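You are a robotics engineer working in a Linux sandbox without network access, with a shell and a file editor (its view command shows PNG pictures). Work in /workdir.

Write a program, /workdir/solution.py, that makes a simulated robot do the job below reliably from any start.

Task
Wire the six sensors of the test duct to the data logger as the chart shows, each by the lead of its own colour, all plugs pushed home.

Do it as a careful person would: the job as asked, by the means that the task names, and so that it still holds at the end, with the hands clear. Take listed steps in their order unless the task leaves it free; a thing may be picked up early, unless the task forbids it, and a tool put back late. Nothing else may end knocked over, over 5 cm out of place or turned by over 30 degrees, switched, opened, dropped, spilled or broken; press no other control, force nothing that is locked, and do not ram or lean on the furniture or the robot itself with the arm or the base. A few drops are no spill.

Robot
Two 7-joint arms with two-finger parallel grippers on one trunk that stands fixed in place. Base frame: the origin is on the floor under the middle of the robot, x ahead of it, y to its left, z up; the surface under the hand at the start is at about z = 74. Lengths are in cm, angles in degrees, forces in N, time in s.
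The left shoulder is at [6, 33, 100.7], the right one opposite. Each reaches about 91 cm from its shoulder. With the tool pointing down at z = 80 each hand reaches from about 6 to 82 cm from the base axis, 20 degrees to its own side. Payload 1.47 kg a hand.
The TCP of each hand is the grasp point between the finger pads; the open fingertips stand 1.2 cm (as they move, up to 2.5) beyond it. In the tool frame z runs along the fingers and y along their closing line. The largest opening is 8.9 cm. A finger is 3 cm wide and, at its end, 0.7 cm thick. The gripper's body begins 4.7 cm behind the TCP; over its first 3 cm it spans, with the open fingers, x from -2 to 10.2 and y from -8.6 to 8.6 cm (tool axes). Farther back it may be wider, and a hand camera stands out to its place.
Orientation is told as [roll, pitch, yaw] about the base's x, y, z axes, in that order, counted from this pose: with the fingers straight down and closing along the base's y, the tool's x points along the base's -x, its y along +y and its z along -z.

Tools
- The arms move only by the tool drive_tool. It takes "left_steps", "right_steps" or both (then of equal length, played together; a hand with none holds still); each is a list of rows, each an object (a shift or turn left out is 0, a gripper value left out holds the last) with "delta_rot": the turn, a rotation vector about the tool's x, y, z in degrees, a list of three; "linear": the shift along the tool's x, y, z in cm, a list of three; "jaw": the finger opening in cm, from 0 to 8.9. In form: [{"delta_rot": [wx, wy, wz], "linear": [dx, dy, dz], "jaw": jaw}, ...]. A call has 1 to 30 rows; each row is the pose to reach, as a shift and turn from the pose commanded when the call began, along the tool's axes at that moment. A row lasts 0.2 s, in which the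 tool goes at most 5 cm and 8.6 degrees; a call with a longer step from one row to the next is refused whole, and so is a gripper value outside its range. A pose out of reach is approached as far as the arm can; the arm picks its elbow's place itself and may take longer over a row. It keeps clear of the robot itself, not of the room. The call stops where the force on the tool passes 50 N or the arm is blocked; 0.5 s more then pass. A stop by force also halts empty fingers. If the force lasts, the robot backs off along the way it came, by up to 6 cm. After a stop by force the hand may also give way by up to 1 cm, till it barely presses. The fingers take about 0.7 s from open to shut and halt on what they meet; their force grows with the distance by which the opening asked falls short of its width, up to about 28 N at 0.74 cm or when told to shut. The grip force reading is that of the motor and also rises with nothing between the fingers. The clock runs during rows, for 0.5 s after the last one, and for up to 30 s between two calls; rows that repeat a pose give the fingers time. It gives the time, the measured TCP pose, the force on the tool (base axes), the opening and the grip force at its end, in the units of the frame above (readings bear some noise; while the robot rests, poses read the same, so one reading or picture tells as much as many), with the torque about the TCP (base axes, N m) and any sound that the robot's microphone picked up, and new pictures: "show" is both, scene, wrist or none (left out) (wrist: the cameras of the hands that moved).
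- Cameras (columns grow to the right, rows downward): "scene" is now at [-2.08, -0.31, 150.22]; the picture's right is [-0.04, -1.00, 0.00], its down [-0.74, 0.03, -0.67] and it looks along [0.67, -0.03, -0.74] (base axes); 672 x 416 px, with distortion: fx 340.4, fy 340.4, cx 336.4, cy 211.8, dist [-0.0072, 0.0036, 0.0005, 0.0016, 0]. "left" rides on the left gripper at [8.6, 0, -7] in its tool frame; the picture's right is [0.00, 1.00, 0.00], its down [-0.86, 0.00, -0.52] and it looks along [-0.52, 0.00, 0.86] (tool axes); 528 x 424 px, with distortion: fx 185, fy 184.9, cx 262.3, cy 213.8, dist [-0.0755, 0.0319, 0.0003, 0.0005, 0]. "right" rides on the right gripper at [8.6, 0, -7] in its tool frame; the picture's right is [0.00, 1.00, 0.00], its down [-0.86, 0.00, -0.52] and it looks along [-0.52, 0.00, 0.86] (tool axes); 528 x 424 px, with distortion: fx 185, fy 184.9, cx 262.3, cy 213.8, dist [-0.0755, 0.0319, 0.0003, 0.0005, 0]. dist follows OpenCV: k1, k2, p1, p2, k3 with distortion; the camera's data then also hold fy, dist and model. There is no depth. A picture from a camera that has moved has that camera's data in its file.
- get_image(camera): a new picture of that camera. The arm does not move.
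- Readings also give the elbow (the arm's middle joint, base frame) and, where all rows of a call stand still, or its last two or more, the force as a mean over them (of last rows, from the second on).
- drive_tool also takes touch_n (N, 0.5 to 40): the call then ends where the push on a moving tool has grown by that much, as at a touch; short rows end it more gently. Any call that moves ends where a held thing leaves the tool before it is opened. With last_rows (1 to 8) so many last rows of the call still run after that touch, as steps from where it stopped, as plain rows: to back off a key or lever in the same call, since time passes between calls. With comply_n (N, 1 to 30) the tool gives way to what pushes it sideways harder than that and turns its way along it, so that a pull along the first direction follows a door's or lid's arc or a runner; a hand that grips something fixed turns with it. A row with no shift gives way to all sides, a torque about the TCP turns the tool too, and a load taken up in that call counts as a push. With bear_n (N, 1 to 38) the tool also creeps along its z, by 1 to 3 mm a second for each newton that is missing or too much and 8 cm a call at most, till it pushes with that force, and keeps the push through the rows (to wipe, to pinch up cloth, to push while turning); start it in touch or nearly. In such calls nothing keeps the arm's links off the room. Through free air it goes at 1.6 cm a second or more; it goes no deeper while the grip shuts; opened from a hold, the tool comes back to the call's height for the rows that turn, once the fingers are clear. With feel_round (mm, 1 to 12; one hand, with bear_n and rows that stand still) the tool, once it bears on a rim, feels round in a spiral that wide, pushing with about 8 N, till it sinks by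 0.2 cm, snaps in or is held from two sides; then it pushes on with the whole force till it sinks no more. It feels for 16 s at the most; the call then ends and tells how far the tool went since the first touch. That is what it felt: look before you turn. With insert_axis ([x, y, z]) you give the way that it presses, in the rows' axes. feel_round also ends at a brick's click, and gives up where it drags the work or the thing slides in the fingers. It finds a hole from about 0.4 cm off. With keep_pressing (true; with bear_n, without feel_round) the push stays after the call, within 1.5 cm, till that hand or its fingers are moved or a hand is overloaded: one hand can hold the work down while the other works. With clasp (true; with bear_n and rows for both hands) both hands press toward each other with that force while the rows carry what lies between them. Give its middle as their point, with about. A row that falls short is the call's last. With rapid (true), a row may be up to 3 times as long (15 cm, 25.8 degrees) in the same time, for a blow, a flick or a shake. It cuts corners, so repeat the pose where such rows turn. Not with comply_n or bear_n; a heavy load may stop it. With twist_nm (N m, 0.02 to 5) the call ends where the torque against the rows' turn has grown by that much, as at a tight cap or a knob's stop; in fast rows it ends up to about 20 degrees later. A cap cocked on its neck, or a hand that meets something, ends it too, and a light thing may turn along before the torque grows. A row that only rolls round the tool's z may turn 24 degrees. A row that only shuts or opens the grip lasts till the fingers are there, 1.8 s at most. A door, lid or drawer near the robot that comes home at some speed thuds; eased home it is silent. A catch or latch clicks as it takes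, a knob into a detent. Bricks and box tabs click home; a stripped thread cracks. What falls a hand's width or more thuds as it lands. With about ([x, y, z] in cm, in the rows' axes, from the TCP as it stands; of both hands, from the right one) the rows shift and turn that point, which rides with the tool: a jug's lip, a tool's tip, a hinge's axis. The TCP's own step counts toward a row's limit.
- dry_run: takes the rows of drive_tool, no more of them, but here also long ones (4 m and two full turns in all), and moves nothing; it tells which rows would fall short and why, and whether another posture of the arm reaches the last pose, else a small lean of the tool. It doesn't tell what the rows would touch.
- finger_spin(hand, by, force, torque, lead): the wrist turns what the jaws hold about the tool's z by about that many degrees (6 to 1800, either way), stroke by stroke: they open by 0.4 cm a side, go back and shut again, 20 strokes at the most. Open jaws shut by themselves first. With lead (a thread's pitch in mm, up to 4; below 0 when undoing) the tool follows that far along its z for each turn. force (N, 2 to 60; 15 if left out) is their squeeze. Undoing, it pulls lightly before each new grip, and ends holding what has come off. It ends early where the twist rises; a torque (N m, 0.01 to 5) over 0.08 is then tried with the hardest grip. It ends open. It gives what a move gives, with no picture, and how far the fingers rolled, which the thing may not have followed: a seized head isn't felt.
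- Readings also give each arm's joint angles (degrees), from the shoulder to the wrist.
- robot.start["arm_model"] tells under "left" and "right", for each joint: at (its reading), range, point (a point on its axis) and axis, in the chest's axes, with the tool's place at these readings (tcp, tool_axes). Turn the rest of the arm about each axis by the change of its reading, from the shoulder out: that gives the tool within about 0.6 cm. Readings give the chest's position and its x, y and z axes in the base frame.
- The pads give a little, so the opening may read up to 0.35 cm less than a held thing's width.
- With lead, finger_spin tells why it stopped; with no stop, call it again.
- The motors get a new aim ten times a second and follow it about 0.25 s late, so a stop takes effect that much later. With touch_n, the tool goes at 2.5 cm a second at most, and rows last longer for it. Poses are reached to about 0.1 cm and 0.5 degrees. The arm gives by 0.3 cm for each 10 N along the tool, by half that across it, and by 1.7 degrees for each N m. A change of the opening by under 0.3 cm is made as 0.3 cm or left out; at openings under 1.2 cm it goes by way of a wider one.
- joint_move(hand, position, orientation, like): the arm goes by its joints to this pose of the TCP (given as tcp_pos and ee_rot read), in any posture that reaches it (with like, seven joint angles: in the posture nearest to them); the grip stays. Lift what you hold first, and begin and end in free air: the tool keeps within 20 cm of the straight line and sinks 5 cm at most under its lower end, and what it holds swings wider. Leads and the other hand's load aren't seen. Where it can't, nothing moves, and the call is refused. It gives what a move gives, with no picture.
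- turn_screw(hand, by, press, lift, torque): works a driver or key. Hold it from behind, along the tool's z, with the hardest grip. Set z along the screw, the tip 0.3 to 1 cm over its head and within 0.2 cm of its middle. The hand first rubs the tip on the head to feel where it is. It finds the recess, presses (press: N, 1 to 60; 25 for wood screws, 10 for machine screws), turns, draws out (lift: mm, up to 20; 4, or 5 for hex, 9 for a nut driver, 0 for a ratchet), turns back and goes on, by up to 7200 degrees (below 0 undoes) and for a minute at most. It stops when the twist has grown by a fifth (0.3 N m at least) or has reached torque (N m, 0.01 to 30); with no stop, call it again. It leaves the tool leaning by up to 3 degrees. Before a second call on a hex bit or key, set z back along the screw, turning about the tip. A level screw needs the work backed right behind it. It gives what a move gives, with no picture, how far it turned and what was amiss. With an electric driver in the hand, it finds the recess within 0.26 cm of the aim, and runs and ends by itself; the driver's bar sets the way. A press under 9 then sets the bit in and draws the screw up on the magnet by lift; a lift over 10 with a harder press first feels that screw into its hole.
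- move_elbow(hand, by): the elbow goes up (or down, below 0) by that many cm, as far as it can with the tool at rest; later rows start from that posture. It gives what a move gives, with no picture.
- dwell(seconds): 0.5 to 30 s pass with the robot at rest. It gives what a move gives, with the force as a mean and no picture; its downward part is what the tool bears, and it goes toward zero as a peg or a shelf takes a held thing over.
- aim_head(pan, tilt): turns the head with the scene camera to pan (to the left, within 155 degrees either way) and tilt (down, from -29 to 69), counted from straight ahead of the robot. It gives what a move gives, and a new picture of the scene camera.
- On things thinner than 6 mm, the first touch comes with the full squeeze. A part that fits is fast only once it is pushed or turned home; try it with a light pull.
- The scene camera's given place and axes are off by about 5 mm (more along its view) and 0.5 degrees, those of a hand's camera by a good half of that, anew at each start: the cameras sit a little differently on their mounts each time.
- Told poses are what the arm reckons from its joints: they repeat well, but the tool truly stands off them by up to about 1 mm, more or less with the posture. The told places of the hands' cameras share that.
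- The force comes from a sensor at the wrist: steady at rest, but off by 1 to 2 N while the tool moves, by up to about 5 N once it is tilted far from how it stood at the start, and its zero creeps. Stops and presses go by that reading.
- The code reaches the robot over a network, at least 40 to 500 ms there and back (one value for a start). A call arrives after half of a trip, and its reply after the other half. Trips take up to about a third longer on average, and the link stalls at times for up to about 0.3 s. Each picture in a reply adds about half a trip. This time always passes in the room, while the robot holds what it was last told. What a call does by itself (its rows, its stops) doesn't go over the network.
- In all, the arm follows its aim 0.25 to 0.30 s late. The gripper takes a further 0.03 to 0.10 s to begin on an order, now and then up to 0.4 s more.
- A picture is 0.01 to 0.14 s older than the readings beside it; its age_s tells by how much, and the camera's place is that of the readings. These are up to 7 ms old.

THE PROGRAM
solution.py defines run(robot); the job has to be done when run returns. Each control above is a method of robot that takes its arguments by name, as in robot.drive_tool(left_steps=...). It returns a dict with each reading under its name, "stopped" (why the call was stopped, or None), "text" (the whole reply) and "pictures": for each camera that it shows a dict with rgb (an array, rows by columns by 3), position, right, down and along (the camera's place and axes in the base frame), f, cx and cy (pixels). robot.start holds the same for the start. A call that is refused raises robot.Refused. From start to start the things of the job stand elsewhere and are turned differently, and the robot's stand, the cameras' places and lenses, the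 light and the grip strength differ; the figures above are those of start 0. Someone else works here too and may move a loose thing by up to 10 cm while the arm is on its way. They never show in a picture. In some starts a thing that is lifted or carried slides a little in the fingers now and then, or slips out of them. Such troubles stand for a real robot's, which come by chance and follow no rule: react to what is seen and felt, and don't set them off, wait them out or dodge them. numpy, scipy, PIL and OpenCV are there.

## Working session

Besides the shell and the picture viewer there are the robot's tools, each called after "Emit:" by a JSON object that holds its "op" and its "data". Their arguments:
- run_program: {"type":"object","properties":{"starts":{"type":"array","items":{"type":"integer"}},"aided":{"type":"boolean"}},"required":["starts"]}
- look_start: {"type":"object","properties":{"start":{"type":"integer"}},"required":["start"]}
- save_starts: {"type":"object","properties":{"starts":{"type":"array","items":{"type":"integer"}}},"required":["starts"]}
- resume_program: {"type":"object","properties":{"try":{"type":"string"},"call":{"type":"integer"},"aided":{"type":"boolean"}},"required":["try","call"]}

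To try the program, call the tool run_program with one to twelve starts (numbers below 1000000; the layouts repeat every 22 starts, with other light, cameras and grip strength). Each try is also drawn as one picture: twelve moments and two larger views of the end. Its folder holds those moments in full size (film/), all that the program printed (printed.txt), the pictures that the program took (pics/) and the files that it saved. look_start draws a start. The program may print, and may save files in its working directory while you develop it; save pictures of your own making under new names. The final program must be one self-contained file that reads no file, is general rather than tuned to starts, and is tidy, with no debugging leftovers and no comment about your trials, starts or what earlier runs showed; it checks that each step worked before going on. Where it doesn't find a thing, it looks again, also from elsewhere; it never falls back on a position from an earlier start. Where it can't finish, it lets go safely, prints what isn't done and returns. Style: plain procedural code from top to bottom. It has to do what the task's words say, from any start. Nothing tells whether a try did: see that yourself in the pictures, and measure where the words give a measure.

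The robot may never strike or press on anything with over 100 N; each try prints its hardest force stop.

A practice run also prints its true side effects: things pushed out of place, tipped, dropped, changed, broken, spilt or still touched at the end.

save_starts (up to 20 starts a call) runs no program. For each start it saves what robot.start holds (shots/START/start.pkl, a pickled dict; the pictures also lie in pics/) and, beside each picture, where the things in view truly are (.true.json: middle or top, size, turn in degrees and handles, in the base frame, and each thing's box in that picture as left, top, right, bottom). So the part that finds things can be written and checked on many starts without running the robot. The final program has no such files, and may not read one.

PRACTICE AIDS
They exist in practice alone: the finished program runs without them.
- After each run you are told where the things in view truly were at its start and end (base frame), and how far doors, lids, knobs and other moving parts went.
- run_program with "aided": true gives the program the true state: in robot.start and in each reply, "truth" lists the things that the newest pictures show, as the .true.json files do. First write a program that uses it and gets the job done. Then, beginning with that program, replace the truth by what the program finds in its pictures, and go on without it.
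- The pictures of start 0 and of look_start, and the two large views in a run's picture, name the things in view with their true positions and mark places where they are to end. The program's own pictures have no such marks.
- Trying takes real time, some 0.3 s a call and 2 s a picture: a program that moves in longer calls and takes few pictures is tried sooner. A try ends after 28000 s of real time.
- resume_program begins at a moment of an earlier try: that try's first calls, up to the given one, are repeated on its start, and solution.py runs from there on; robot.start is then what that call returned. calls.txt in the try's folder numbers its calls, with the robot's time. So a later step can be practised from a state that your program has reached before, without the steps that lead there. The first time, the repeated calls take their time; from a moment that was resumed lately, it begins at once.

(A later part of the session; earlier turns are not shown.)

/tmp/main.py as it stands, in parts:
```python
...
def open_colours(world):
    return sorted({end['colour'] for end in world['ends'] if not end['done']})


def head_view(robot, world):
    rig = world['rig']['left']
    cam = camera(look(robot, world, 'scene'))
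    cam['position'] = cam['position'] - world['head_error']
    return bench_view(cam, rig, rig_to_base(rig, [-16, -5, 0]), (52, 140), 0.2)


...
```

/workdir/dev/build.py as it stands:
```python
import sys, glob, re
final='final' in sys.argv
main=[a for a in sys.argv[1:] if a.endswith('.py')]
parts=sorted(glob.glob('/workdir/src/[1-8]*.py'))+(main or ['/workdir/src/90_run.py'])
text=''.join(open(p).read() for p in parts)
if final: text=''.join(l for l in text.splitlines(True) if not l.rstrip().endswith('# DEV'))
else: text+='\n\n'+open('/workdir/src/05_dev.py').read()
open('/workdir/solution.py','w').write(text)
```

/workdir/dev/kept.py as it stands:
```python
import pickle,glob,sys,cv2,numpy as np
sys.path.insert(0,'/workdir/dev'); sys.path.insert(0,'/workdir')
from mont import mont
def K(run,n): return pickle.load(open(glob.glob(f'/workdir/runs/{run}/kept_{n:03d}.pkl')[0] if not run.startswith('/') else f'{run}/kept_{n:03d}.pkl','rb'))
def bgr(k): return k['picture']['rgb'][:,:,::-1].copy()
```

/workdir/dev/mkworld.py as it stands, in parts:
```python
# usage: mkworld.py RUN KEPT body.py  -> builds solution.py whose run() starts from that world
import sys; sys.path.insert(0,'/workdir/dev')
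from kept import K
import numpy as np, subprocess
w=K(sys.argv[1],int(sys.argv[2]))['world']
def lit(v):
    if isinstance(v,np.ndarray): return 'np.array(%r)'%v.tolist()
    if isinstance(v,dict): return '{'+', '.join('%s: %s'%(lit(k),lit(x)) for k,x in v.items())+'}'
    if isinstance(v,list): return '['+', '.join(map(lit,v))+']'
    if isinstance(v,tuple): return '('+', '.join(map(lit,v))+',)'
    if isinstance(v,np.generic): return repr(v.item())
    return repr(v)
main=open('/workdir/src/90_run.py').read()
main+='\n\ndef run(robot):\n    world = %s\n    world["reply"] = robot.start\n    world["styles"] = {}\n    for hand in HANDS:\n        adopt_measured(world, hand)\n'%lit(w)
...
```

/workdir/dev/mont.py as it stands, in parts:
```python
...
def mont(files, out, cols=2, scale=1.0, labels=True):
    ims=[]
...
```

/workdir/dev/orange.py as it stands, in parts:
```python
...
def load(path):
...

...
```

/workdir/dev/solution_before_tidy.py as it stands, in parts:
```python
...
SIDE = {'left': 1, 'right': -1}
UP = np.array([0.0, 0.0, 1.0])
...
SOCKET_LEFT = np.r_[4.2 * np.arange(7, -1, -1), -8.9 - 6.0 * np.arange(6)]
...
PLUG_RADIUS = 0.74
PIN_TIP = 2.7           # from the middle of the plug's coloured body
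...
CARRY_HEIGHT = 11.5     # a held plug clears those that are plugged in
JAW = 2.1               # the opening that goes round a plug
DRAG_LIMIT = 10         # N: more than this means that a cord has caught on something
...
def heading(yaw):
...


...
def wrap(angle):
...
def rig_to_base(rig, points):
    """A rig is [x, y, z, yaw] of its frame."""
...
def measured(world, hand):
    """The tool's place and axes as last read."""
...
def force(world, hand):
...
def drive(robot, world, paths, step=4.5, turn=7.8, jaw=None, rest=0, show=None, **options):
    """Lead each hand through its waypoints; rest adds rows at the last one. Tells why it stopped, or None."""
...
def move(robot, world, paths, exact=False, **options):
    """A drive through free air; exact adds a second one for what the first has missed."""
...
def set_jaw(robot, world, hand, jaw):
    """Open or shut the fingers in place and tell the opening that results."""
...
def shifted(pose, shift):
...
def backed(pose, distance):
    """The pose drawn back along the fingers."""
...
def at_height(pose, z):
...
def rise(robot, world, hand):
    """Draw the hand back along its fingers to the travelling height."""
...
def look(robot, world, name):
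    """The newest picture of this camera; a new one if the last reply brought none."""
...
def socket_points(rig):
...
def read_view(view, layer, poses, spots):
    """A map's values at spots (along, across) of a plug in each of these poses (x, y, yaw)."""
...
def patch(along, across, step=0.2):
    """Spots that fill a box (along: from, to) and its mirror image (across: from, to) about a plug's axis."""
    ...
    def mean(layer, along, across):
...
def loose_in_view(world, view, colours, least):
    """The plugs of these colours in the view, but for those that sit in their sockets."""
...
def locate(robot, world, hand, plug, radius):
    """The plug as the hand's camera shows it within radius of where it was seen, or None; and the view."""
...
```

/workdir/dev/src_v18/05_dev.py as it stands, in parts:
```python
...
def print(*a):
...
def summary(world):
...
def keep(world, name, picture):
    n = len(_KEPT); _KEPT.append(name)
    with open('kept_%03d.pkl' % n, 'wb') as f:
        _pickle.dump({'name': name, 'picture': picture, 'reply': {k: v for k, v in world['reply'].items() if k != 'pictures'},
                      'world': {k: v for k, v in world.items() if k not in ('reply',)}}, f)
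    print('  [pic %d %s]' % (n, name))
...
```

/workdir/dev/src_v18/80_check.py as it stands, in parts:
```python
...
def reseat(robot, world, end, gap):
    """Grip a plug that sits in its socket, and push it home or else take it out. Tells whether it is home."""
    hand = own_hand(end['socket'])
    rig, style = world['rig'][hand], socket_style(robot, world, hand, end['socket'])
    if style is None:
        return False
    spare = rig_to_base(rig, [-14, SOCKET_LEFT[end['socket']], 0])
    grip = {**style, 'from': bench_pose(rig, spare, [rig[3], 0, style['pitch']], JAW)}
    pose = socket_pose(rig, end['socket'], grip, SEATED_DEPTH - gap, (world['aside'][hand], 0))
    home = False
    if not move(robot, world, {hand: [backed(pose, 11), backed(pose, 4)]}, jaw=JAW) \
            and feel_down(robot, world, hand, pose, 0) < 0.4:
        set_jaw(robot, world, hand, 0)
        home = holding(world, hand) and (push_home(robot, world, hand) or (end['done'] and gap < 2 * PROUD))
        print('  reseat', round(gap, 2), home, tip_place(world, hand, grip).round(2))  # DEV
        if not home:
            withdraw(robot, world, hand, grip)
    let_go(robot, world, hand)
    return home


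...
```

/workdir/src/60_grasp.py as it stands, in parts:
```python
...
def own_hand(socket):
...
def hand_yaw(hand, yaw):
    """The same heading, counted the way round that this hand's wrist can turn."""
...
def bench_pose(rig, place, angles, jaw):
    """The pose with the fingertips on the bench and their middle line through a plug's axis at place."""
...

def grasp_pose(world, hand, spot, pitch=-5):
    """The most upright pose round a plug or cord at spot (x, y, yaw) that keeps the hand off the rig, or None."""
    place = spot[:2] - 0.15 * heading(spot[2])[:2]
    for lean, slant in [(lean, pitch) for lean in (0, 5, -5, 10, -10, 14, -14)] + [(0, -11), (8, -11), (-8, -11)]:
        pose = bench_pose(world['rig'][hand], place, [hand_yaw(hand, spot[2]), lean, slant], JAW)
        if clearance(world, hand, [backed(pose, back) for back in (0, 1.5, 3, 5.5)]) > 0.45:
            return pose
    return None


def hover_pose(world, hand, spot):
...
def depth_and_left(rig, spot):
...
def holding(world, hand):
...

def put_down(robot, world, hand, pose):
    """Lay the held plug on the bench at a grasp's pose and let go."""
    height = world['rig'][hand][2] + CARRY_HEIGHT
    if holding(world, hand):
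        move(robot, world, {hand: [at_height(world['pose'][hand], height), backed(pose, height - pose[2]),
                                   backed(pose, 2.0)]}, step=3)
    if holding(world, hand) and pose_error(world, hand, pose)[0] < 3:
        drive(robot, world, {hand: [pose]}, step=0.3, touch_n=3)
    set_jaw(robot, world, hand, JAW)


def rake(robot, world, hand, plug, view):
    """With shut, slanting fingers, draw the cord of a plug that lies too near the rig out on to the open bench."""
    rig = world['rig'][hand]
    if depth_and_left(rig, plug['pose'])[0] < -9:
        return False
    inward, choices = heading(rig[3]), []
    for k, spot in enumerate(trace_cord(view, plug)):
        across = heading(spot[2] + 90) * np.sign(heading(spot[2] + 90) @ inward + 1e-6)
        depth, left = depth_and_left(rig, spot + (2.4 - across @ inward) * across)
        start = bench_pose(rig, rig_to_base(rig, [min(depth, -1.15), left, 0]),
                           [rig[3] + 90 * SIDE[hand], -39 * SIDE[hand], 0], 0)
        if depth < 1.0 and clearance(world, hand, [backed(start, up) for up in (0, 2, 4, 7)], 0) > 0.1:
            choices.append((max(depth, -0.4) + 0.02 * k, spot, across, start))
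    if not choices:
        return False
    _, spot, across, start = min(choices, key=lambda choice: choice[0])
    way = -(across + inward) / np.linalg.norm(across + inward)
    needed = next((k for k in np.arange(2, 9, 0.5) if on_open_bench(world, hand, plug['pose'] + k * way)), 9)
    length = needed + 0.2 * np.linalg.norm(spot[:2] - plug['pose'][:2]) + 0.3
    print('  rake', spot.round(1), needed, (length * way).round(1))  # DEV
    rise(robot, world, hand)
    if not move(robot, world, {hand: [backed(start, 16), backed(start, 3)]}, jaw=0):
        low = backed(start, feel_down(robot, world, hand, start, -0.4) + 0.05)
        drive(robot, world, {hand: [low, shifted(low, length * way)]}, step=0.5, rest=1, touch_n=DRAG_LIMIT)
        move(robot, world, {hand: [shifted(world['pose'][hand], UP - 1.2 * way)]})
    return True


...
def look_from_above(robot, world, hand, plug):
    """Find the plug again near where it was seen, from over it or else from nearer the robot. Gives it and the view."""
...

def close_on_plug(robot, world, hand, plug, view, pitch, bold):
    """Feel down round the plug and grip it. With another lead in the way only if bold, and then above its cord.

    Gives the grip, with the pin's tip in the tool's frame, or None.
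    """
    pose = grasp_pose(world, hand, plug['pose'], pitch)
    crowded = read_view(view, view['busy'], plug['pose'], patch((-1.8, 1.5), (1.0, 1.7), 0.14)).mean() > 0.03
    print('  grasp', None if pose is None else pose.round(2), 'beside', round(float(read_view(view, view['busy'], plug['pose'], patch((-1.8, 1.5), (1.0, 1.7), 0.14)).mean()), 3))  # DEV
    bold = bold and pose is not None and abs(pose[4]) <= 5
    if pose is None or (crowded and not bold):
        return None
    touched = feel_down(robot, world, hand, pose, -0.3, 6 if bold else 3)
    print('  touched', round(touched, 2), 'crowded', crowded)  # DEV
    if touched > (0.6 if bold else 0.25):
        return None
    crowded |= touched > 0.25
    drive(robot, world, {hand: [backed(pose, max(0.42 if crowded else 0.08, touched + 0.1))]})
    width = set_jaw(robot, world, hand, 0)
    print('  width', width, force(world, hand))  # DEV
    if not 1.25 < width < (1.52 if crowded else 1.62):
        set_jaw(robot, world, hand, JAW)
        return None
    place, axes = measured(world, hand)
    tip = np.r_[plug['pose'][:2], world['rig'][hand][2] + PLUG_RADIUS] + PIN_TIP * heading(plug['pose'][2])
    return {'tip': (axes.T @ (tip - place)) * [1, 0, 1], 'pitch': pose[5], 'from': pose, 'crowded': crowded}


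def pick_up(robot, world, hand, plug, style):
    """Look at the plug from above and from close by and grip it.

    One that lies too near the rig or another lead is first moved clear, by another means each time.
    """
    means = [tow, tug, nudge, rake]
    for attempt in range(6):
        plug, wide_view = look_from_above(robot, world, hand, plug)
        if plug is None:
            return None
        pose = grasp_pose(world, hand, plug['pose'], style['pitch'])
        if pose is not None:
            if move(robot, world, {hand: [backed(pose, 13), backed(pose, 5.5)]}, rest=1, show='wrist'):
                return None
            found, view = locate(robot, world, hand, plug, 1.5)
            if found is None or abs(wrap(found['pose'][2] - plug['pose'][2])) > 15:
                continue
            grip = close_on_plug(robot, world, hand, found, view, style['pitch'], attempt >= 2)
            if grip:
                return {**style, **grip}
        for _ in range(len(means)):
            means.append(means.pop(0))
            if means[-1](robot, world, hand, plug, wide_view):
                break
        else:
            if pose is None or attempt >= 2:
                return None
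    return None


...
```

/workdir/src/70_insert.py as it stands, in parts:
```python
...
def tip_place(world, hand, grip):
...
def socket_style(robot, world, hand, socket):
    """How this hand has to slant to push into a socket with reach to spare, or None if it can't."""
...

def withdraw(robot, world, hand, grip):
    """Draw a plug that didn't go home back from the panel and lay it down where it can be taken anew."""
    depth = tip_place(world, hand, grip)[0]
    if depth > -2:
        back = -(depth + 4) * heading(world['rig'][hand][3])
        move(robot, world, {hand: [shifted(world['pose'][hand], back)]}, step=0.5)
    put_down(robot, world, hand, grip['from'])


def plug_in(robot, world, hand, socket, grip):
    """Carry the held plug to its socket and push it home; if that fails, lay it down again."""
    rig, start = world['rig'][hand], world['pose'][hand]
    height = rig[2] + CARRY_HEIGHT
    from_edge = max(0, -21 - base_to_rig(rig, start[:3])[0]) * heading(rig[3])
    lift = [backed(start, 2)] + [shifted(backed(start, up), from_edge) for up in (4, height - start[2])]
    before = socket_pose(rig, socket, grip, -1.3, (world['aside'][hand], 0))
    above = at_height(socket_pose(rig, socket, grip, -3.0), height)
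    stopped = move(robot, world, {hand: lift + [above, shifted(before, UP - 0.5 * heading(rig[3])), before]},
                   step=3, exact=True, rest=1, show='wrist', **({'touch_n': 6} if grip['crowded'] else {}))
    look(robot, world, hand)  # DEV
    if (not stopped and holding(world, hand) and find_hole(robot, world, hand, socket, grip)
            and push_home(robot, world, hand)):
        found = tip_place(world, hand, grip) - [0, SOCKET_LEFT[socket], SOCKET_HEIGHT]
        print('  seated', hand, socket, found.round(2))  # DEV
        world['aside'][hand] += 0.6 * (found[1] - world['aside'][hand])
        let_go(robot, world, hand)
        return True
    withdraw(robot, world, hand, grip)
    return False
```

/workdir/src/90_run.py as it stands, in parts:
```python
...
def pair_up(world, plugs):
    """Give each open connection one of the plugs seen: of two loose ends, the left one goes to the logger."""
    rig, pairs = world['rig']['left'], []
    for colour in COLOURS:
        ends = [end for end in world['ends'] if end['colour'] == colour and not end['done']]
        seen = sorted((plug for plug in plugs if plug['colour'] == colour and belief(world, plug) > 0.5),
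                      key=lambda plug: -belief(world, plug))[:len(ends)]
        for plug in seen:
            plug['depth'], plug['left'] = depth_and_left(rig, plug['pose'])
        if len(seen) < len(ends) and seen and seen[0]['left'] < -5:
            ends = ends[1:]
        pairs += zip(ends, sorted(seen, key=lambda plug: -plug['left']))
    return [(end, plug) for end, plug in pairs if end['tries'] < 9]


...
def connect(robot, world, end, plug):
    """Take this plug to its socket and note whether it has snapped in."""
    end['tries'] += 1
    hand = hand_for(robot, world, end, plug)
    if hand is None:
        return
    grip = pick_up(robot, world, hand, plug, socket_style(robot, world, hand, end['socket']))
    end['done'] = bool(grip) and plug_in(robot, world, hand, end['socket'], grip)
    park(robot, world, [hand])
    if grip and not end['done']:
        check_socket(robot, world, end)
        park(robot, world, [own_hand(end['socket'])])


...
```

View /tmp/a.png

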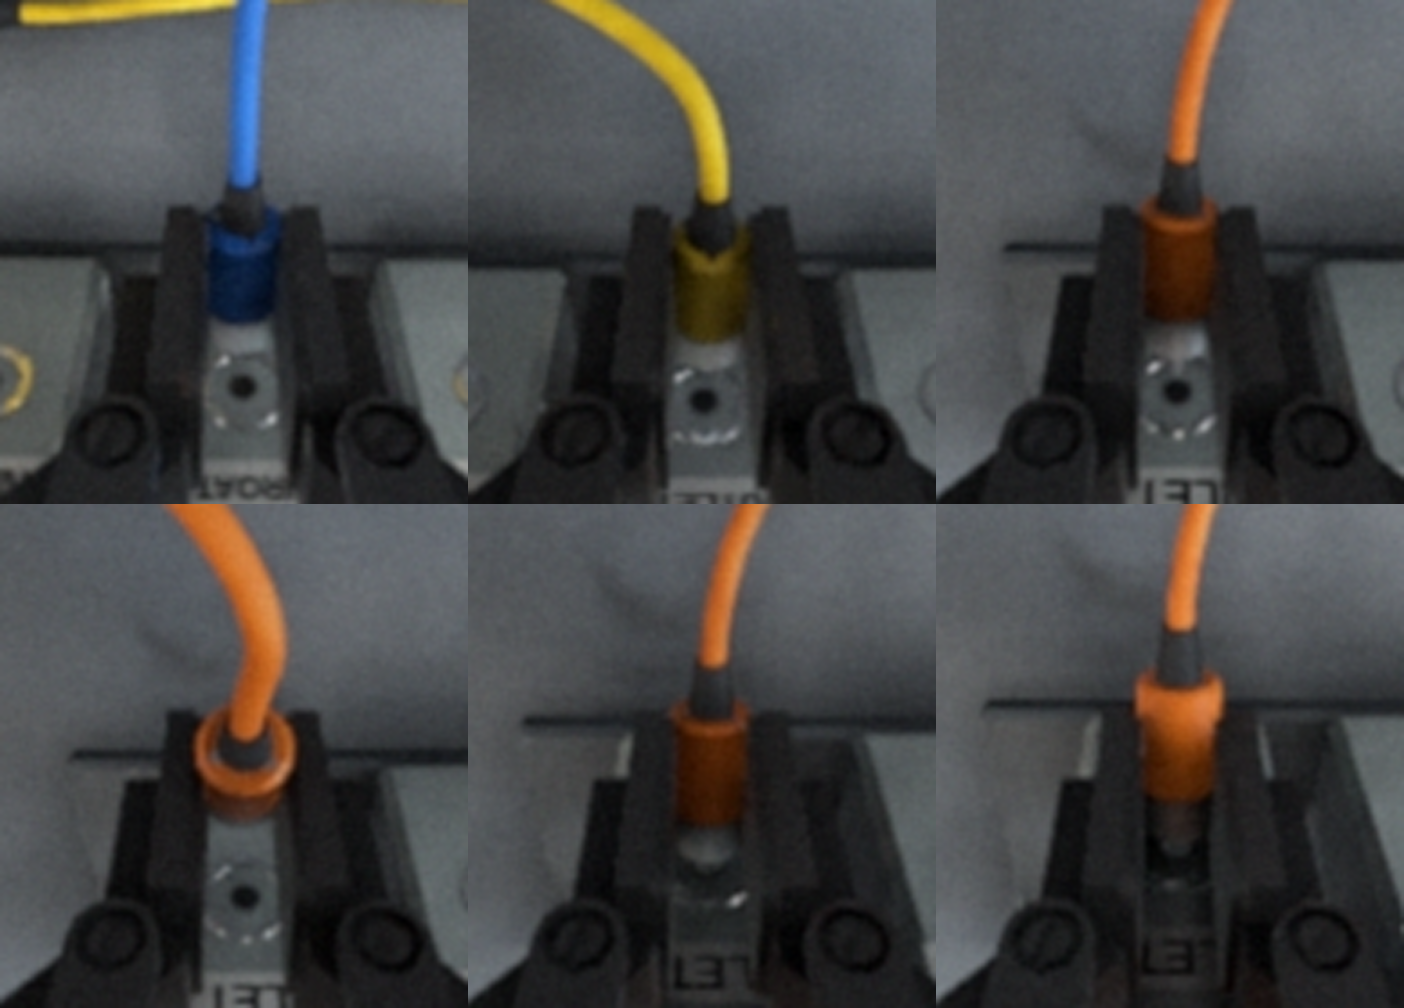

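```bash
cd /workdir && for d in runs/*; do n=$(ls $d/kept_*.pkl 2>/dev/null | wc -l); [ $n -gt 20 ] && echo -n "$(basename $d):$n "; done; echo; cat > dev/held.py <<'EOF'
"""Collect the pictures of held plugs before their sockets, with what came of each."""
import glob, re, pickle, sys, os
import numpy as np
sys.path.insert(0, '/workdir/dev')
from kept import K
out = []
for d in sorted(glob.glob('/workdir/runs/*')):
    if not os.path.exists(d + '/log.txt') or len(glob.glob(d + '/kept_*.pkl')) < 20 or os.path.basename(d) < '015':
        continue
    t = open(d + '/log.txt').read()
    for b in re.split(r'(?m)^(?=NEXT)', t)[1:]:
        L = [l for l in b.split('\n') if not l.startswith('    ')]
        for i, l in enumerate(L):
            if l.startswith('  face') and L[i - 1].startswith('  [pic'):
                n = int(L[i - 1].split()[1])
                try:
                    k = K(d, n)
                except Exception:
                    continue
                rest = L[i:]
                out.append({'run': os.path.basename(d), 'n': n, 'colour': L[0].split()[2], 'socket': L[0].split()[3], 'hand': k['name'], 'picture': k['picture'],
                            'mount': k['world']['mount'][k['name']], 'rig': k['world']['rig'][k['name']], 'face': float(l.split()[1]),
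                            'probes': [x for x in rest if x.startswith('  probe')], 'pushes': [x for x in rest if x.startswith('  push')],
                            'seated': next((x for x in rest if x.startswith('  seated')), None), 'width': k['reply'][k['name'] + '_gripper_width'],
                            'truth': k['reply'].get('truth'), 'grasp': [x for x in L[:i] if x.startswith(('  grasp', '  touched', '  width'))][-3:]})
pickle.dump(out, open('/tmp/held.pkl', 'wb'))
print(len(out), sum(o['seated'] is None for o in out), sum(len(o['probes']) > 1 for o in out))
for i, o in enumerate(out):
    if o['seated'] is None or len(o['probes']) > 1:
        print(i, o['run'], o['n'], o['colour'], o['socket'], o['face'], len(o['probes']), len(o['pushes']), o['seated'], o['width'])
EOF
python3 dev/held.py
```

```text
015_start22:75 015_start23:139 015_start27:91 015_start28:81 015_start30:80 015_start32:72 015_start33:78 015_start34:94 015_start38:110 015_start40:85 015_start41:128 015_start43:80 020_start68:76 020_start70:77 020_start73:79 020_start75:79 020_start77:86 020_start79:80 020_start81:83 020_start82:95 020_start84:92 020_start85:80 020_start86:78 020_start87:75 023_start129:80 
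302 3 2
196 020_start77 43 red 2 0.46 2 5 None 1.41
232 020_start82 38 orange 6 0.51 1 4 None 1.4
241 020_start84 19 yellow 9 0.43 2 0 None 1.4
```

```bash
cd /workdir && cat > dev/held2.py <<'EOF'
import pickle, sys, numpy as np
sys.path.insert(0, '/workdir/dev')
out = pickle.load(open('/tmp/held.pkl', 'rb'))
rows = []
for i, o in enumerate(out):
    place, axes = o['picture']['tool']
    c = [t for t in (o['truth'] or []) if t['name'] == o['colour'] + ' plug' and np.linalg.norm(np.array(t['centre']) - place) < 4]
    lead = [t for t in (o['truth'] or []) if t['name'] == o['colour'] + ' lead']
    if c and lead:
        t = c[0]
        corners = np.array(lead[0]['corners']); e = corners[np.linalg.norm(corners - t['centre'], axis=1).argmin()]
        d = np.array(t['centre']) - e
        o['true'] = (axes.T @ (np.array(t['centre']) - place), t['tilt'], np.degrees(np.arctan2(d[2], np.hypot(d[0], d[1]))), np.linalg.norm(d))
        rows.append([i, *o['true'][0], *o['true'][1:], o['face'], o['seated'] is None, len(o['probes']), len(o['pushes'])])
pickle.dump(out, open('/tmp/held.pkl', 'wb'))
rows = np.array(rows, float)
np.set_printoptions(suppress=True, precision=2, linewidth=150)
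print(len(rows)); print(np.percentile(rows, [0, 2, 10, 50, 90, 98, 100], axis=0))
print(rows[(rows[:, 4] < 86) | (rows[:, 4] > 94) | (rows[:, 8] > 0)])
print(out[196]['probes'], out[196]['pushes'], out[196]['grasp']); print(out[232]['probes'], out[232]['pushes'], out[232]['grasp']); print(out[241]['probes'], out[241]['grasp'])
EOF
python3 dev/held2.py
```

```text
251
[[  0.    -0.96  -0.19   1.91  86.    -4.24   2.7   -0.02   0.     1.     0.  ]
 [  7.    -0.93  -0.16   2.    89.    -2.05   2.7    0.04   0.     1.     1.  ]
 [ 31.    -0.89  -0.08   2.04  90.     0.     2.7    0.1    0.     1.     1.  ]
 [151.    -0.78  -0.01   2.14  90.     0.     2.8    0.23   0.     1.     1.  ]
 [272.    -0.65   0.06   2.37  91.     4.09   2.8    0.41   0.     1.     2.  ]
 [296.    -0.58   0.09   2.53  93.    20.4   14.08   0.49   0.     1.     3.  ]
 [301.    -0.5    0.12   2.87 109.    56.51  16.71   0.56   1.     2.    10.  ]]
[[ 78.    -0.82   0.01   2.2   95.     4.09   2.81   0.18   0.     1.     4.  ]
 [196.    -0.5   -0.04   2.87 109.    19.08   2.75   0.46   1.     2.     5.  ]
 [241.    -0.66  -0.07   2.72 102.    10.12   2.85   0.43   1.     2.     0.  ]]
['  probe [0.05 0.  ] 0.09 [-13.4   4.8   5.2]', '  probe [0.05 0.36] 0.14 [-10.6   3.1   1.1]'] ['  push [-2.29 20.99  7.46] [-22.2   7.7   4.9] False', '  push [-2.25 20.97  7.47] [-26.7   8.9   7.5] False', '  push [-1.57 21.02  7.59] [-18.9   6.7   5.9] False', '  push [-1.56 21.02  7.6 ] [-23.9   8.8   7.6] False', '  push [-1.54 21.02  7.61] [-31.4  10.9   9.6] False'] ['  grasp [54.47  8.66 76.59 93.5   0.   -5.  ] beside 0.0', '  touched 0.15 crowded False', '  width 1.41 [ 0.  -0.1 -0.1]']
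['  probe [0.04 0.  ] 0.26 [-11.2   6.    3.9]'] ['  push [-2.11  4.21  7.21] [-19.3   9.3   6.2] False', '  push [-1.86  4.21  7.14] [-19.8   9.9   5.7] False', '  push [-1.85  4.21  7.14] [-25.8  12.6   7.9] False', '  push [-1.83  4.21  7.15] [-30.7  14.8   9.2] False'] ['  grasp [53.68 30.73 76.59 68.5   0.   -5.  ] beside 0.0', '  touched 0.05 crowded False', '  width 1.4 [-0.1  0.4  0.1]']
['  probe [0. 0.] 0.01 [-18.6  -2.1   5. ]', '  probe [0.   0.36] 0.15 [-15.4  -2.2   4.5]'] ['  grasp [ 63.21 -56.43  76.55 -83.5    0.    -5.  ] beside 0.0', '  touched 0.18 crowded False', '  width 1.4 [0.1 0.  0.2]']
```

```bash
cd /workdir && cat > /tmp/body.py <<'EOF'
for end in world['ends']:
    end['done'] = end['socket'] in (0, 9, 3, 11, 6)
def show():
    p = robot.get_image(camera='left')
    world['reply']['pictures'] = p['pictures']
    look(robot, world, 'left')
    _b.print([t['corners'] for t in p['truth'] if t['name'] == 'orange lead'], force(world, 'right'), measured(world, 'right')[0])
move(robot, world, {'left': [np.array([45, 10, 102, 0, 0, 0]), np.array([47, -10, 84, -45, 0, -35])]}, jaw=8.9)
show()
rig = world['rig']['right']
grip = {'tip': np.array([-2.85, 0, 2.0]), 'from': bench_pose(rig, np.array([51.6, -23.8]), [-77, 0, -5], JAW)}
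hand = 'right'
back = -(0.5 + 4) * heading(world['rig'][hand][3])
move(robot, world, {hand: [shifted(world['pose'][hand], back)]}, step=0.5)
show()
pose = grip['from']
height = world['rig'][hand][2] + CARRY_HEIGHT
move(robot, world, {hand: [at_height(world['pose'][hand], height), backed(pose, height - pose[2])]}, step=3)
show()
move(robot, world, {hand: [backed(pose, 2.0)]}, step=3)
show()
drive(robot, world, {hand: [pose]}, step=0.3, touch_n=3)
show()
set_jaw(robot, world, hand, JAW)
rise(robot, world, hand)
show()
EOF
python3 dev/mkworld.py 023_start129 12 /tmp/body.py
```

```text
(no output)
```

Emit:
{"op": "resume_program", "data": {"try": "022_start129", "call": 136, "aided": true}}

```text
start 129: the program ran to its end; ended at 246 s after 13 calls; force stops 0; side effects: none; picture: runs/025_start129/film.png
truly, at the start (base frame, cm): red lead middle [41.7, 10.5, 74.4]; red plug middle [36.8, 45.7, 74.7], turned -171.0 degrees; red plug middle [45.7, -24.7, 74.7], turned 1.0 degrees; yellow lead middle [57.4, 6.8, 74.3]; yellow plug middle [56.9, 43.3, 74.7], turned -179.0 degrees; yellow plug middle [58.0, -29.8, 74.7], turned 1.0 degrees; green lead middle [43.2, -9.6, 74.3]; green plug middle [31.1, 25.3, 74.5], turned 22.0 degrees; green plug middle [49.0, -46.4, 74.7], turned -173.0 degrees; blue lead middle [60.0, -0.1, 74.3]; blue plug middle [59.7, 35.7, 74.7], turned 0.0 degrees; blue plug middle [60.3, -35.9, 74.7], turned -6.0 degrees; white lead middle [44.3, -3.5, 74.4]; white plug middle [42.1, 32.3, 74.7], turned 17.0 degrees; white plug middle [42.5, -39.8, 74.7], turned -179.0 degrees; orange lead middle [53.1, 13.7, 74.3]
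truly, at the end (base frame, cm): red lead middle [41.4, 10.5, 74.4]; red plug middle [36.8, 45.7, 74.7], turned -171.0 degrees; red plug middle [43.2, -24.9, 74.7], turned -8.0 degrees; yellow lead middle [50.7, 9.0, 75.6]; yellow plug middle [64.4, -10.0, 79.0], turned 104.0 degrees; green lead middle [44.7, -10.1, 74.4]; green plug middle [40.7, 27.1, 74.7], turned 13.0 degrees; green plug middle [49.1, -47.2, 74.7], turned -173.0 degrees; blue lead middle [50.3, 0.4, 75.8]; blue plug middle [64.5, 21.7, 79.0], turned -87.0 degrees; blue plug middle [64.4, -22.0, 79.0], turned 88.0 degrees; white lead middle [43.2, -3.4, 74.5]; white plug middle [42.1, 33.0, 74.7], turned 9.0 degrees; white plug middle [42.5, -39.8, 74.7], turned -179.0 degrees; orange lead middle [48.1, -6.1, 75.6]; orange plug middle [53.8, -26.0, 74.7], turned -158.0 degrees
[[[61.1, -34.0, 78.0], [61.6, 9.1, 79.0], [46.2, 11.0, 75.1], [53.7, -29.8, 75.9]]] [-31.6  -1.5   5.5] [ 63.04 -34.05  80.89]
[[[61.6, 9.1, 79.0], [46.6, 11.4, 75.2], [49.6, -29.9, 75.2], [58.0, -34.0, 78.2]]] [ 0.3 -0.2 -0.3] [ 59.75 -34.08  81.12]
[[[61.6, 9.1, 79.0], [47.9, 12.3, 75.6], [46.0, -25.1, 77.5], [46.2, -25.1, 76.4]]] [ 0.3  0.  -0.2] [ 51.42 -22.83  85.44]
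[[[61.6, 9.1, 79.0], [47.9, 12.3, 75.7], [46.7, -26.0, 76.3], [46.8, -26.0, 76.8]]] [ 0.3 -0.3  0.4] [ 51.43 -23.52  78.53]
[[[61.6, 9.1, 79.0], [47.9, 12.3, 75.7], [47.2, -26.1, 75.2], [48.2, -26.6, 76.2]]] [ 0.2 -0.3  0.6] [ 51.62 -23.54  77.41]
[[[61.6, 9.1, 79.0], [47.4, 12.1, 75.5], [44.3, -25.8, 76.4], [52.8, -23.5, 74.7]]] [ 0.1  0.1 -0.2] [ 51.27 -22.4   90.97]
```

```bash
cd /workdir && python3 - <<'EOF'
import sys,glob; sys.path.insert(0,'/workdir/dev')
from kept import K, bgr
from mont import mont
import cv2, numpy as np
n=len(glob.glob('runs/025_start129/kept_*'))
mont([cv2.resize(bgr(K('025_start129',i))[40:300,100:460],None,fx=1.4,fy=1.4,interpolation=cv2.INTER_CUBIC) for i in range(n)],'/tmp/a.png',3)
EOF
```

```text
(no output)
```

View /tmp/a.png

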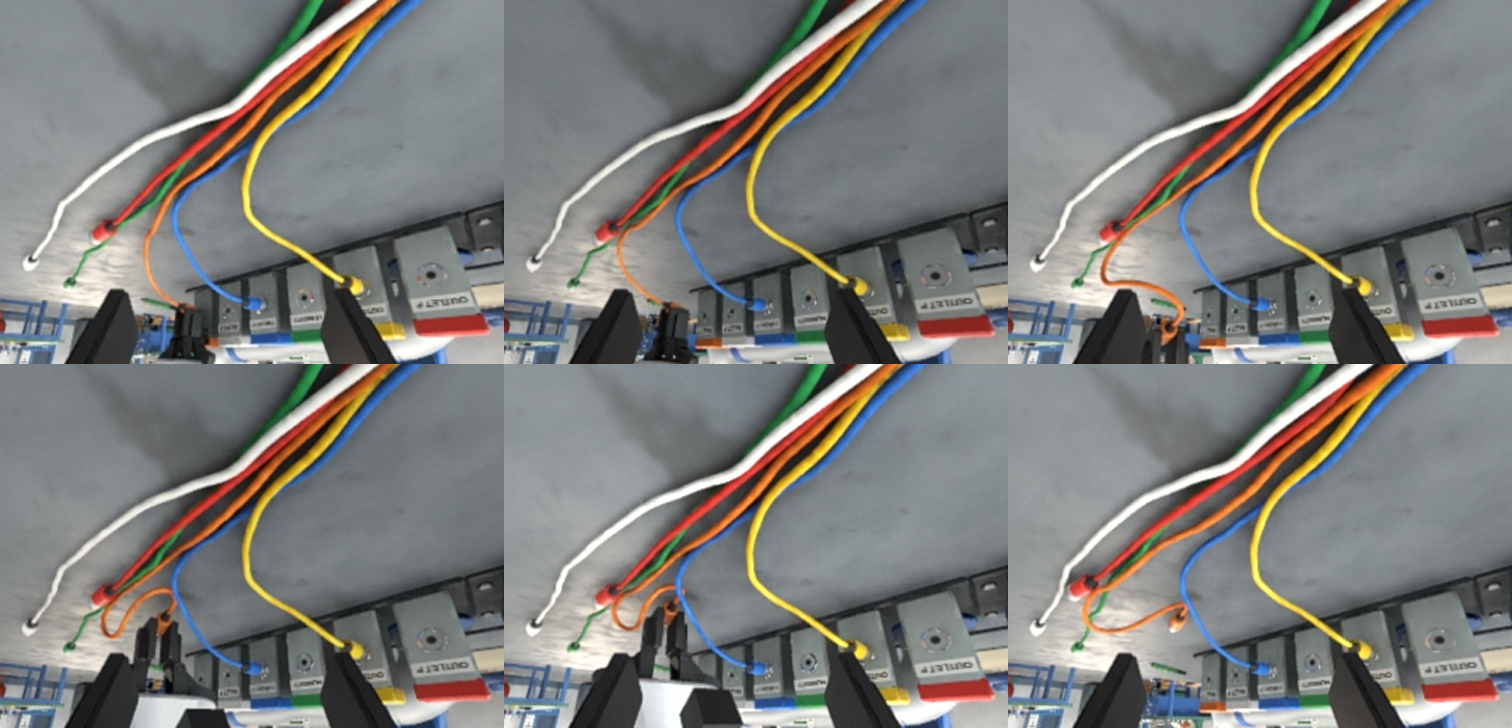

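```bash
cd /workdir && cat > /tmp/body.py <<'EOF'
for end in world['ends']:
    end['done'] = end['socket'] in (0, 9, 3, 11, 6)
view = head_view(robot, world)
plugs = loose_in_view(world, view, open_colours(world), 0.55)
_b.print([(p['colour'], p['pose'].round(1).tolist(), round(p['score'], 2)) for p in plugs])
hand = 'right'
for colour in ('orange', 'white', 'red', 'green'):
    plug = max((p for p in plugs if p['colour'] == colour and p['pose'][1] < 0), key=lambda p: p['score'])
    plug, view = look_from_above(robot, world, hand, plug)
    if plug is None:
        continue
    _b.print(colour, plug['pose'].round(2), round(plug['score'], 2), [(t['centre'], t['tilt'], t['foot_top_z']) for t in world['reply']['truth'] if t['name'] == colour + ' plug' and t['centre'][1] < 0])
    across = heading(plug['pose'][2] + 90)
    for aside in (10, -10, 6, -6):
        move(robot, world, {hand: [shifted(hover_pose(world, hand, plug['pose']), aside * across)]}, rest=1, show='wrist')
        found, view = locate(robot, world, hand, plug, 3)
        _b.print('   ', aside, found and (found['pose'].round(2).tolist(), round(found['score'], 2)), view['eye'].round(1), [(t['centre'], t['tilt']) for t in world['reply']['truth'] if t['name'] == colour + ' plug' and t['centre'][1] < 0])
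EOF
python3 dev/mkworld.py 023_start129 12 /tmp/body.py
```

```text
(no output)
```

Emit:
{"op": "resume_program", "data": {"try": "022_start129", "call": 145, "aided": true}}

```text
start 129: the program ran to its end; ended at 291 s after 21 calls; force stops 0; side effects: none; picture: runs/026_start129/film.png
truly, at the start (base frame, cm): red lead middle [41.7, 10.5, 74.4]; red plug middle [36.8, 45.7, 74.7], turned -171.0 degrees; red plug middle [45.7, -24.7, 74.7], turned 1.0 degrees; yellow lead middle [57.4, 6.8, 74.3]; yellow plug middle [56.9, 43.3, 74.7], turned -179.0 degrees; yellow plug middle [58.0, -29.8, 74.7], turned 1.0 degrees; green lead middle [43.2, -9.6, 74.3]; green plug middle [31.1, 25.3, 74.5], turned 22.0 degrees; green plug middle [49.0, -46.4, 74.7], turned -173.0 degrees; blue lead middle [60.0, -0.1, 74.3]; blue plug middle [59.7, 35.7, 74.7], turned 0.0 degrees; blue plug middle [60.3, -35.9, 74.7], turned -6.0 degrees; white lead middle [44.3, -3.5, 74.4]; white plug middle [42.1, 32.3, 74.7], turned 17.0 degrees; white plug middle [42.5, -39.8, 74.7], turned -179.0 degrees; orange lead middle [53.1, 13.7, 74.3]
truly, at the end (base frame, cm): red lead middle [41.4, 10.5, 74.4]; red plug middle [36.3, 45.6, 74.7], turned 9.0 degrees; red plug middle [43.1, -24.8, 74.7], turned 173.0 degrees; yellow lead middle [50.7, 9.0, 75.6]; yellow plug middle [64.5, 34.3, 79.0], turned -89.0 degrees; yellow plug middle [64.4, -10.0, 79.0], turned 104.0 degrees; green lead middle [44.8, -10.0, 74.4]; green plug middle [40.7, 27.0, 74.7], turned 13.0 degrees; green plug middle [49.1, -47.2, 74.7], turned -173.0 degrees; blue lead middle [50.3, 0.4, 75.8]; blue plug middle [64.5, 21.7, 79.0], turned -87.0 degrees; blue plug middle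 [64.4, -22.0, 79.0], turned 88.0 degrees; white lead middle [43.3, -3.4, 74.5]; white plug middle [42.1, 33.0, 74.7], turned 9.0 degrees; white plug middle [42.5, -39.8, 74.7], turned -179.0 degrees; orange lead middle [46.9, -6.2, 75.8]
.1, -72.0], np.float64(0.68)), ('orange', [64.7, 9.1, 119.0], np.float64(0.68)), ('orange', [45.6, 9.9, 78.5], np.float64(0.66)), ('orange', [45.6, -8.8, -119.5], np.float64(0.62)), ('red', [36.2, 44.7, 95.0], np.float64(1.21)), ('red', [43.1, -24.3, -93.0], np.float64(1.18)), ('red', [44.7, -9.9, 50.5], np.float64(0.66)), ('white', [42.2, 31.9, 95.0], np.float64(1.52)), ('white', [42.5, -39.3, -87.0], np.float64(1.52)), ('white', [43.2, -9.4, -96.5], np.float64(0.81)), ('white', [44.6, 9.4, 119.5], np.float64(0.8)), ('white', [41.0, 27.3, 131.0], np.float64(0.79)), ('white', [43.0, 14.7, -64.0], np.float64(0.77)), ('white', [42.1, -17.9, 100.0], np.float64(0.7)), ('white', [42.1, -33.0, -90.0], np.float64(0.62)), ('white', [44.0, 12.4, 116.0], np.float64(0.6))]
orange [ 52.08 -26.14 -46.  ] 1.42 []
    10 ([52.04, -26.32, -32.5], np.float64(1.45)) [ 52.4 -12.6  97.2] []
    -10 ([52.24, -25.94, -62.5], np.float64(1.48)) [ 38.1 -26.4  97.3] []
    6 ([52.1, -26.2, -37.5], np.float64(1.42)) [ 49.6 -15.3  97.2] []
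    -6 ([52.22, -25.96, -57.0], np.float64(1.47)) [ 41.  -23.6  97.3] []
white [ 42.44 -39.1  -90.  ] 1.73 [([42.5, -39.8, 74.7], 90, [73.7, 75.7])]
    10 ([42.38, -39.06, -90.0], np.float64(1.71)) [ 52.1 -29.7  97.3] [([42.5, -39.8, 74.7], 90)]
    -10 ([42.46, -39.04, -88.5], np.float64(1.65)) [ 32.1 -29.6  97.3] [([42.5, -39.8, 74.7], 90)]
    6 ([42.48, -39.06, -90.0], np.float64(1.72)) [ 48.2 -29.5  97.2] [([42.5, -39.8, 74.7], 90)]
    -6 ([42.5, -39.04, -88.5], np.float64(1.69)) [ 36.2 -29.6  97.2] [([42.5, -39.8, 74.7], 90)]
red [ 43.06 -24.14 -98.  ] 1.53 [([43.1, -24.8, 74.7], 90, [73.7, 75.7])]
    10 ([43.14, -23.98, -98.0], np.float64(1.51)) [ 54.1 -16.   97.2] [([43.1, -24.8, 74.7], 90)]
    -10 ([43.12, -24.08, -96.5], np.float64(1.58)) [ 34.2 -13.3  97.3] [([43.1, -24.8, 74.7], 90)]
    6 ([43.14, -24.0, -98.0], np.float64(1.54)) [ 50.  -15.5  97.3] [([43.1, -24.8, 74.7], 90)]
    -6 ([43.16, -24.1, -96.5], np.float64(1.55)) [ 38.2 -13.8  97.3] [([43.1, -24.8, 74.7], 90)]
green [ 48.92 -46.48 -83.5 ] 1.69 [([49.1, -47.2, 74.7], 90, [73.7, 75.7])]
    10 ([48.96, -46.44, -83.5], np.float64(1.66)) [ 57.6 -36.   97.2] [([49.1, -47.2, 74.7], 90)]
    -10 ([48.96, -46.44, -81.5], np.float64(1.61)) [ 37.6 -38.2  97.3] [([49.1, -47.2, 74.7], 90)]
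    6 ([48.94, -46.58, -83.5], np.float64(1.68)) [ 53.6 -36.4  97.2] [([49.1, -47.2, 74.7], 90)]
    -6 ([48.94, -46.42, -82.0], np.float64(1.68)) [ 41.5 -37.7  97.3] [([49.1, -47.2, 74.7], 90)]
```

```bash
cd /workdir && python3 - <<'EOF'
def sub(path, old, new):
    s = open(path).read()
    assert s.count(old) == 1, (path, old, s.count(old))
    open(path, 'w').write(s.replace(old, new))

G, I, C, R = 'src/60_grasp.py', 'src/70_insert.py', 'src/80_check.py', 'src/90_run.py'

sub(G, '''def grasp_pose(world, hand, spot, pitch=-5):
    """The most upright pose round a plug or cord at spot (x, y, yaw) that keeps the hand off the rig, or None."""
''', '''def grasp_pose(world, hand, spot, pitch=-5, tilt=0):
    """The most upright pose round a plug or cord at spot (x, y, yaw) that keeps the hand off the rig, or None."""
''')
sub(G, "[hand_yaw(hand, spot[2]), lean, slant], JAW)", "[hand_yaw(hand, spot[2]), lean, slant + tilt], JAW)")

# the put-down moves to the part on plugging in
old = open(G).read()
a, b = old.index('def put_down('), old.index('def rake(')
open(G, 'w').write(old[:a] + old[b:])

sub(G, '''def close_on_plug(robot, world, hand, plug, view, pitch, bold):
''', '''def measure_tilt(robot, world, hand, plug):
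    """How far the plug lies nose down, as when its cord arches up: its heading then seems to differ from two sides."""
    normals = []
    for aside in (10, -10):
        pose = shifted(hover_pose(world, hand, plug['pose']), aside * heading(plug['pose'][2] + 90))
        move(robot, world, {hand: [pose]}, rest=1, show='wrist')
        found, view = locate(robot, world, hand, plug, 3)
        if found is None or abs(wrap(found['pose'][2] - plug['pose'][2])) > 60:
            return 0
        sight = view['eye'] - np.r_[found['pose'][:2], world['rig'][hand][2] + PLUG_RADIUS]
        normals.append(np.cross(sight, heading(found['pose'][2])))
    axis = np.cross(*normals)
    tilt = np.degrees(np.arctan(-axis[2] / (axis @ heading(plug['pose'][2]))))
    print('  tilt', round(tilt, 1))  # DEV
    return np.clip(tilt, -15, 45) if abs(tilt) > 7 else 0


def close_on_plug(robot, world, hand, plug, view, pitch, tilt, bold):
''')
sub(G, '''    pose = grasp_pose(world, hand, plug['pose'], pitch)
    crowded =''', '''    ahead, sine, cosine = heading(plug['pose'][2]), np.sin(np.radians(tilt)), np.cos(np.radians(tilt))
    raised = max(0, PIN_TIP * sine - 0.6)
    middle = np.r_[plug['pose'][:2], world['rig'][hand][2] + PLUG_RADIUS]
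    middle += raised * (view['eye'] - middle) / (view['eye'] - middle)[2]
    pose = grasp_pose(world, hand, np.r_[middle[:2], plug['pose'][2]] - raised * sine * ahead, pitch, tilt)
    crowded =''')
sub(G, '''    tip = np.r_[plug['pose'][:2], world['rig'][hand][2] + PLUG_RADIUS] + PIN_TIP * heading(plug['pose'][2])
    return {'tip': (axes.T @ (tip - place)) * [1, 0, 1], 'pitch': pose[5], 'from': pose, 'crowded': crowded}
''', '''    tip = middle + PIN_TIP * (cosine * ahead - sine * UP)
    return {'tip': (axes.T @ (tip - place)) * [1, 0, 1], 'pitch': pose[5] - tilt, 'from': place, 'crowded': crowded}
''')
sub(G, '''def pick_up(robot, world, hand, plug, style):
    """Look at the plug from above and from close by and grip it.
''', '''def pick_up(robot, world, hand, plug, style, wary):
    """Look at the plug from above, if wary also from the sides, and from close by, and grip it.
''')
sub(G, '''        if pose is not None:
            if move(robot, world, {hand: [backed(pose, 13), backed(pose, 5.5)]}''', '''        if pose is not None:
            tilt = measure_tilt(robot, world, hand, plug) if wary else 0
            if move(robot, world, {hand: [backed(pose, 13), backed(pose, 5.5)]}''')
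sub(G, "view, style['pitch'], attempt >= 2)", "view, style['pitch'], tilt, attempt >= 2)")

old = open(I).read()
a, b = old.index('def withdraw('), old.index('def plug_in(')
open(I, 'w').write(old[:a] + '''def resting_pose(world, hand, socket, grip):
    """Where to lay down a plug from this socket: on clear bench and outward, as a cord kinks when pushed back."""
    rig, view, side = world['rig'][hand], world['overview'], SIDE[own_hand(socket)]
    farthest = side * max(side * SOCKET_LEFT[socket] + 15, side * depth_and_left(rig, grip['from'])[1])
    yaw = rig[3] + (75 * side if hand == own_hand(socket) else 0)
    spots = np.array([np.r_[rig_to_base(rig, [depth, farthest - side * less, 0])[:2], yaw]
                      for depth in range(-11, -24, -2) for less in (0, 3, 6, 9)])
    costs = read_view(view, view['busy'], spots, patch((-3, 2.6), (0.1, 2.7))).mean(1) + 0.0005 * np.arange(len(spots))
    print('  rest', spots[costs.argmin()].round(1), costs.min().round(3))  # DEV
    return bench_pose(rig, spots[costs.argmin()], [yaw, 0, grip['pitch']], JAW)


def withdraw(robot, world, hand, socket, grip):
    """Draw a plug that didn't go home back from the panel and lay it down where it can be taken anew."""
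    rig, depth = world['rig'][hand], tip_place(world, hand, grip)[0]
    if depth > -2:
        move(robot, world, {hand: [shifted(world['pose'][hand], -(depth + 4) * heading(rig[3]))]}, step=0.5)
    pose = resting_pose(world, hand, socket, grip)
    if holding(world, hand):
        high = [world['pose'][hand], shifted(pose, -4 * heading(pose[3]))]
        move(robot, world, {hand: [at_height(spot, rig[2] + CARRY_HEIGHT) for spot in high] + [backed(pose, 2)]},
             step=1, touch_n=DRAG_LIMIT)
    if holding(world, hand):
        drive(robot, world, {hand: [at_height(world['pose'][hand], pose[2])]}, step=0.3, touch_n=3)
    set_jaw(robot, world, hand, JAW)


''' + old[b:])
sub(I, "    withdraw(robot, world, hand, grip)\n", "    withdraw(robot, world, hand, socket, grip)\n")

sub(C, '''    spare = rig_to_base(rig, [-14, SOCKET_LEFT[end['socket']], 0])
    grip = {**style, 'from': bench_pose(rig, spare, [rig[3], 0, style['pitch']], JAW)}
''', '''    grip = {**style, 'from': socket_points(rig)[end['socket']]}
''')
sub(C, "withdraw(robot, world, hand, grip)", "withdraw(robot, world, hand, end['socket'], grip)")

sub(R, '''        pairs += zip(ends, sorted(seen, key=lambda plug: -plug['left']))
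    return [(end, plug) for end, plug in pairs if end['tries'] < 9]
''', '''        allowed = 9 + sum(phantom['colour'] == colour for phantom in world['phantoms'])
        seen.sort(key=lambda plug: -plug['left'])
        pairs += [(end, plug) for end, plug in zip(ends, seen) if end['tries'] < allowed]
    return pairs
''')
sub(R, "socket_style(robot, world, hand, end['socket']))\n    end['done']", "socket_style(robot, world, hand, end['socket']), end['tries'] > 1)\n    end['done']")
sub(R, "        view = head_view(robot, world)\n", "        view = world['overview'] = head_view(robot, world)\n")
EOF
grep -n "put_down\|'from'" src/*.py; sed -i "s/'world': {k: v for k, v in world.items() if k not in ('reply',)}/'world': {k: v for k, v in world.items() if k not in ('reply', 'overview')}/" src/05_dev.py; grep -n "not in" src/05_dev.py
cat > /tmp/body.py <<'EOF'
for end in world['ends']:
    end['done'] = end['socket'] in (0, 9, 3, 11, 6)
    end['tries'] = 1
view = world['overview'] = head_view(robot, world)
plugs = loose_in_view(world, view, ['orange'], 0.55)
plug = max((p for p in plugs if p['pose'][1] < 0), key=lambda p: p['score'])
end = world['ends'][-1]
print('NEXT', 0, end['colour'], end['socket'], plug['pose'].round(1), round(plug['score'], 2), 1)
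connect(robot, world, end, plug)
summary(world)
EOF
python3 dev/mkworld.py 023_start129 12 /tmp/body.py
```

```text
src/60_grasp.py:254:    return {'tip': (axes.T @ (tip - place)) * [1, 0, 1], 'pitch': pose[5] - tilt, 'from': place, 'crowded': crowded}
src/70_insert.py:88:    farthest = side * max(side * SOCKET_LEFT[socket] + 15, side * depth_and_left(rig, grip['from'])[1])
src/80_check.py:37:    grip = {**style, 'from': socket_points(rig)[end['socket']]}
14:                      'world': {k: v for k, v in world.items() if k not in ('reply', 'overview')}}, f)
```

Emit:
{"op": "resume_program", "data": {"try": "022_start129", "call": 145, "aided": true}}

```text
start 129: the program ran to its end; ended at 313 s after 31 calls; force stops 0; side effects: none; picture: runs/027_start129/film.png
truly, at the start (base frame, cm): red lead middle [41.7, 10.5, 74.4]; red plug middle [36.8, 45.7, 74.7], turned -171.0 degrees; red plug middle [45.7, -24.7, 74.7], turned 1.0 degrees; yellow lead middle [57.4, 6.8, 74.3]; yellow plug middle [56.9, 43.3, 74.7], turned -179.0 degrees; yellow plug middle [58.0, -29.8, 74.7], turned 1.0 degrees; green lead middle [43.2, -9.6, 74.3]; green plug middle [31.1, 25.3, 74.5], turned 22.0 degrees; green plug middle [49.0, -46.4, 74.7], turned -173.0 degrees; blue lead middle [60.0, -0.1, 74.3]; blue plug middle [59.7, 35.7, 74.7], turned 0.0 degrees; blue plug middle [60.3, -35.9, 74.7], turned -6.0 degrees; white lead middle [44.3, -3.5, 74.4]; white plug middle [42.1, 32.3, 74.7], turned 17.0 degrees; white plug middle [42.5, -39.8, 74.7], turned -179.0 degrees; orange lead middle [53.1, 13.7, 74.3]
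truly, at the end (base frame, cm): red lead middle [41.3, 10.4, 74.4]; red plug middle [36.3, 45.6, 74.7], turned 9.0 degrees; red plug middle [43.1, -24.9, 74.7], turned 172.0 degrees; yellow lead middle [50.7, 9.0, 75.6]; yellow plug middle [64.5, 34.3, 79.0], turned -89.0 degrees; yellow plug middle [64.4, -10.0, 79.0], turned 104.0 degrees; green lead middle [44.7, -10.1, 74.4]; green plug middle [40.7, 27.0, 74.7], turned 13.0 degrees; green plug middle [49.1, -47.2, 74.7], turned -170.0 degrees; blue lead middle [50.3, 0.4, 75.8]; blue plug middle [64.5, 21.7, 79.0], turned -86.0 degrees; blue plug middle [64.4, -22.0, 79.0], turned 89.0 degrees; white lead middle [43.2, -3.3, 74.4]; white plug middle [42.0, 33.1, 74.7], turned 8.0 degrees; white plug middle [42.5, -39.8, 74.7], turned -179.0 degrees; orange lead middle [49.8, -17.0, 75.5]
DONE 5 tries 13 gaps [None, None, None, None, None, None, None, None, None, None, None, None]
```

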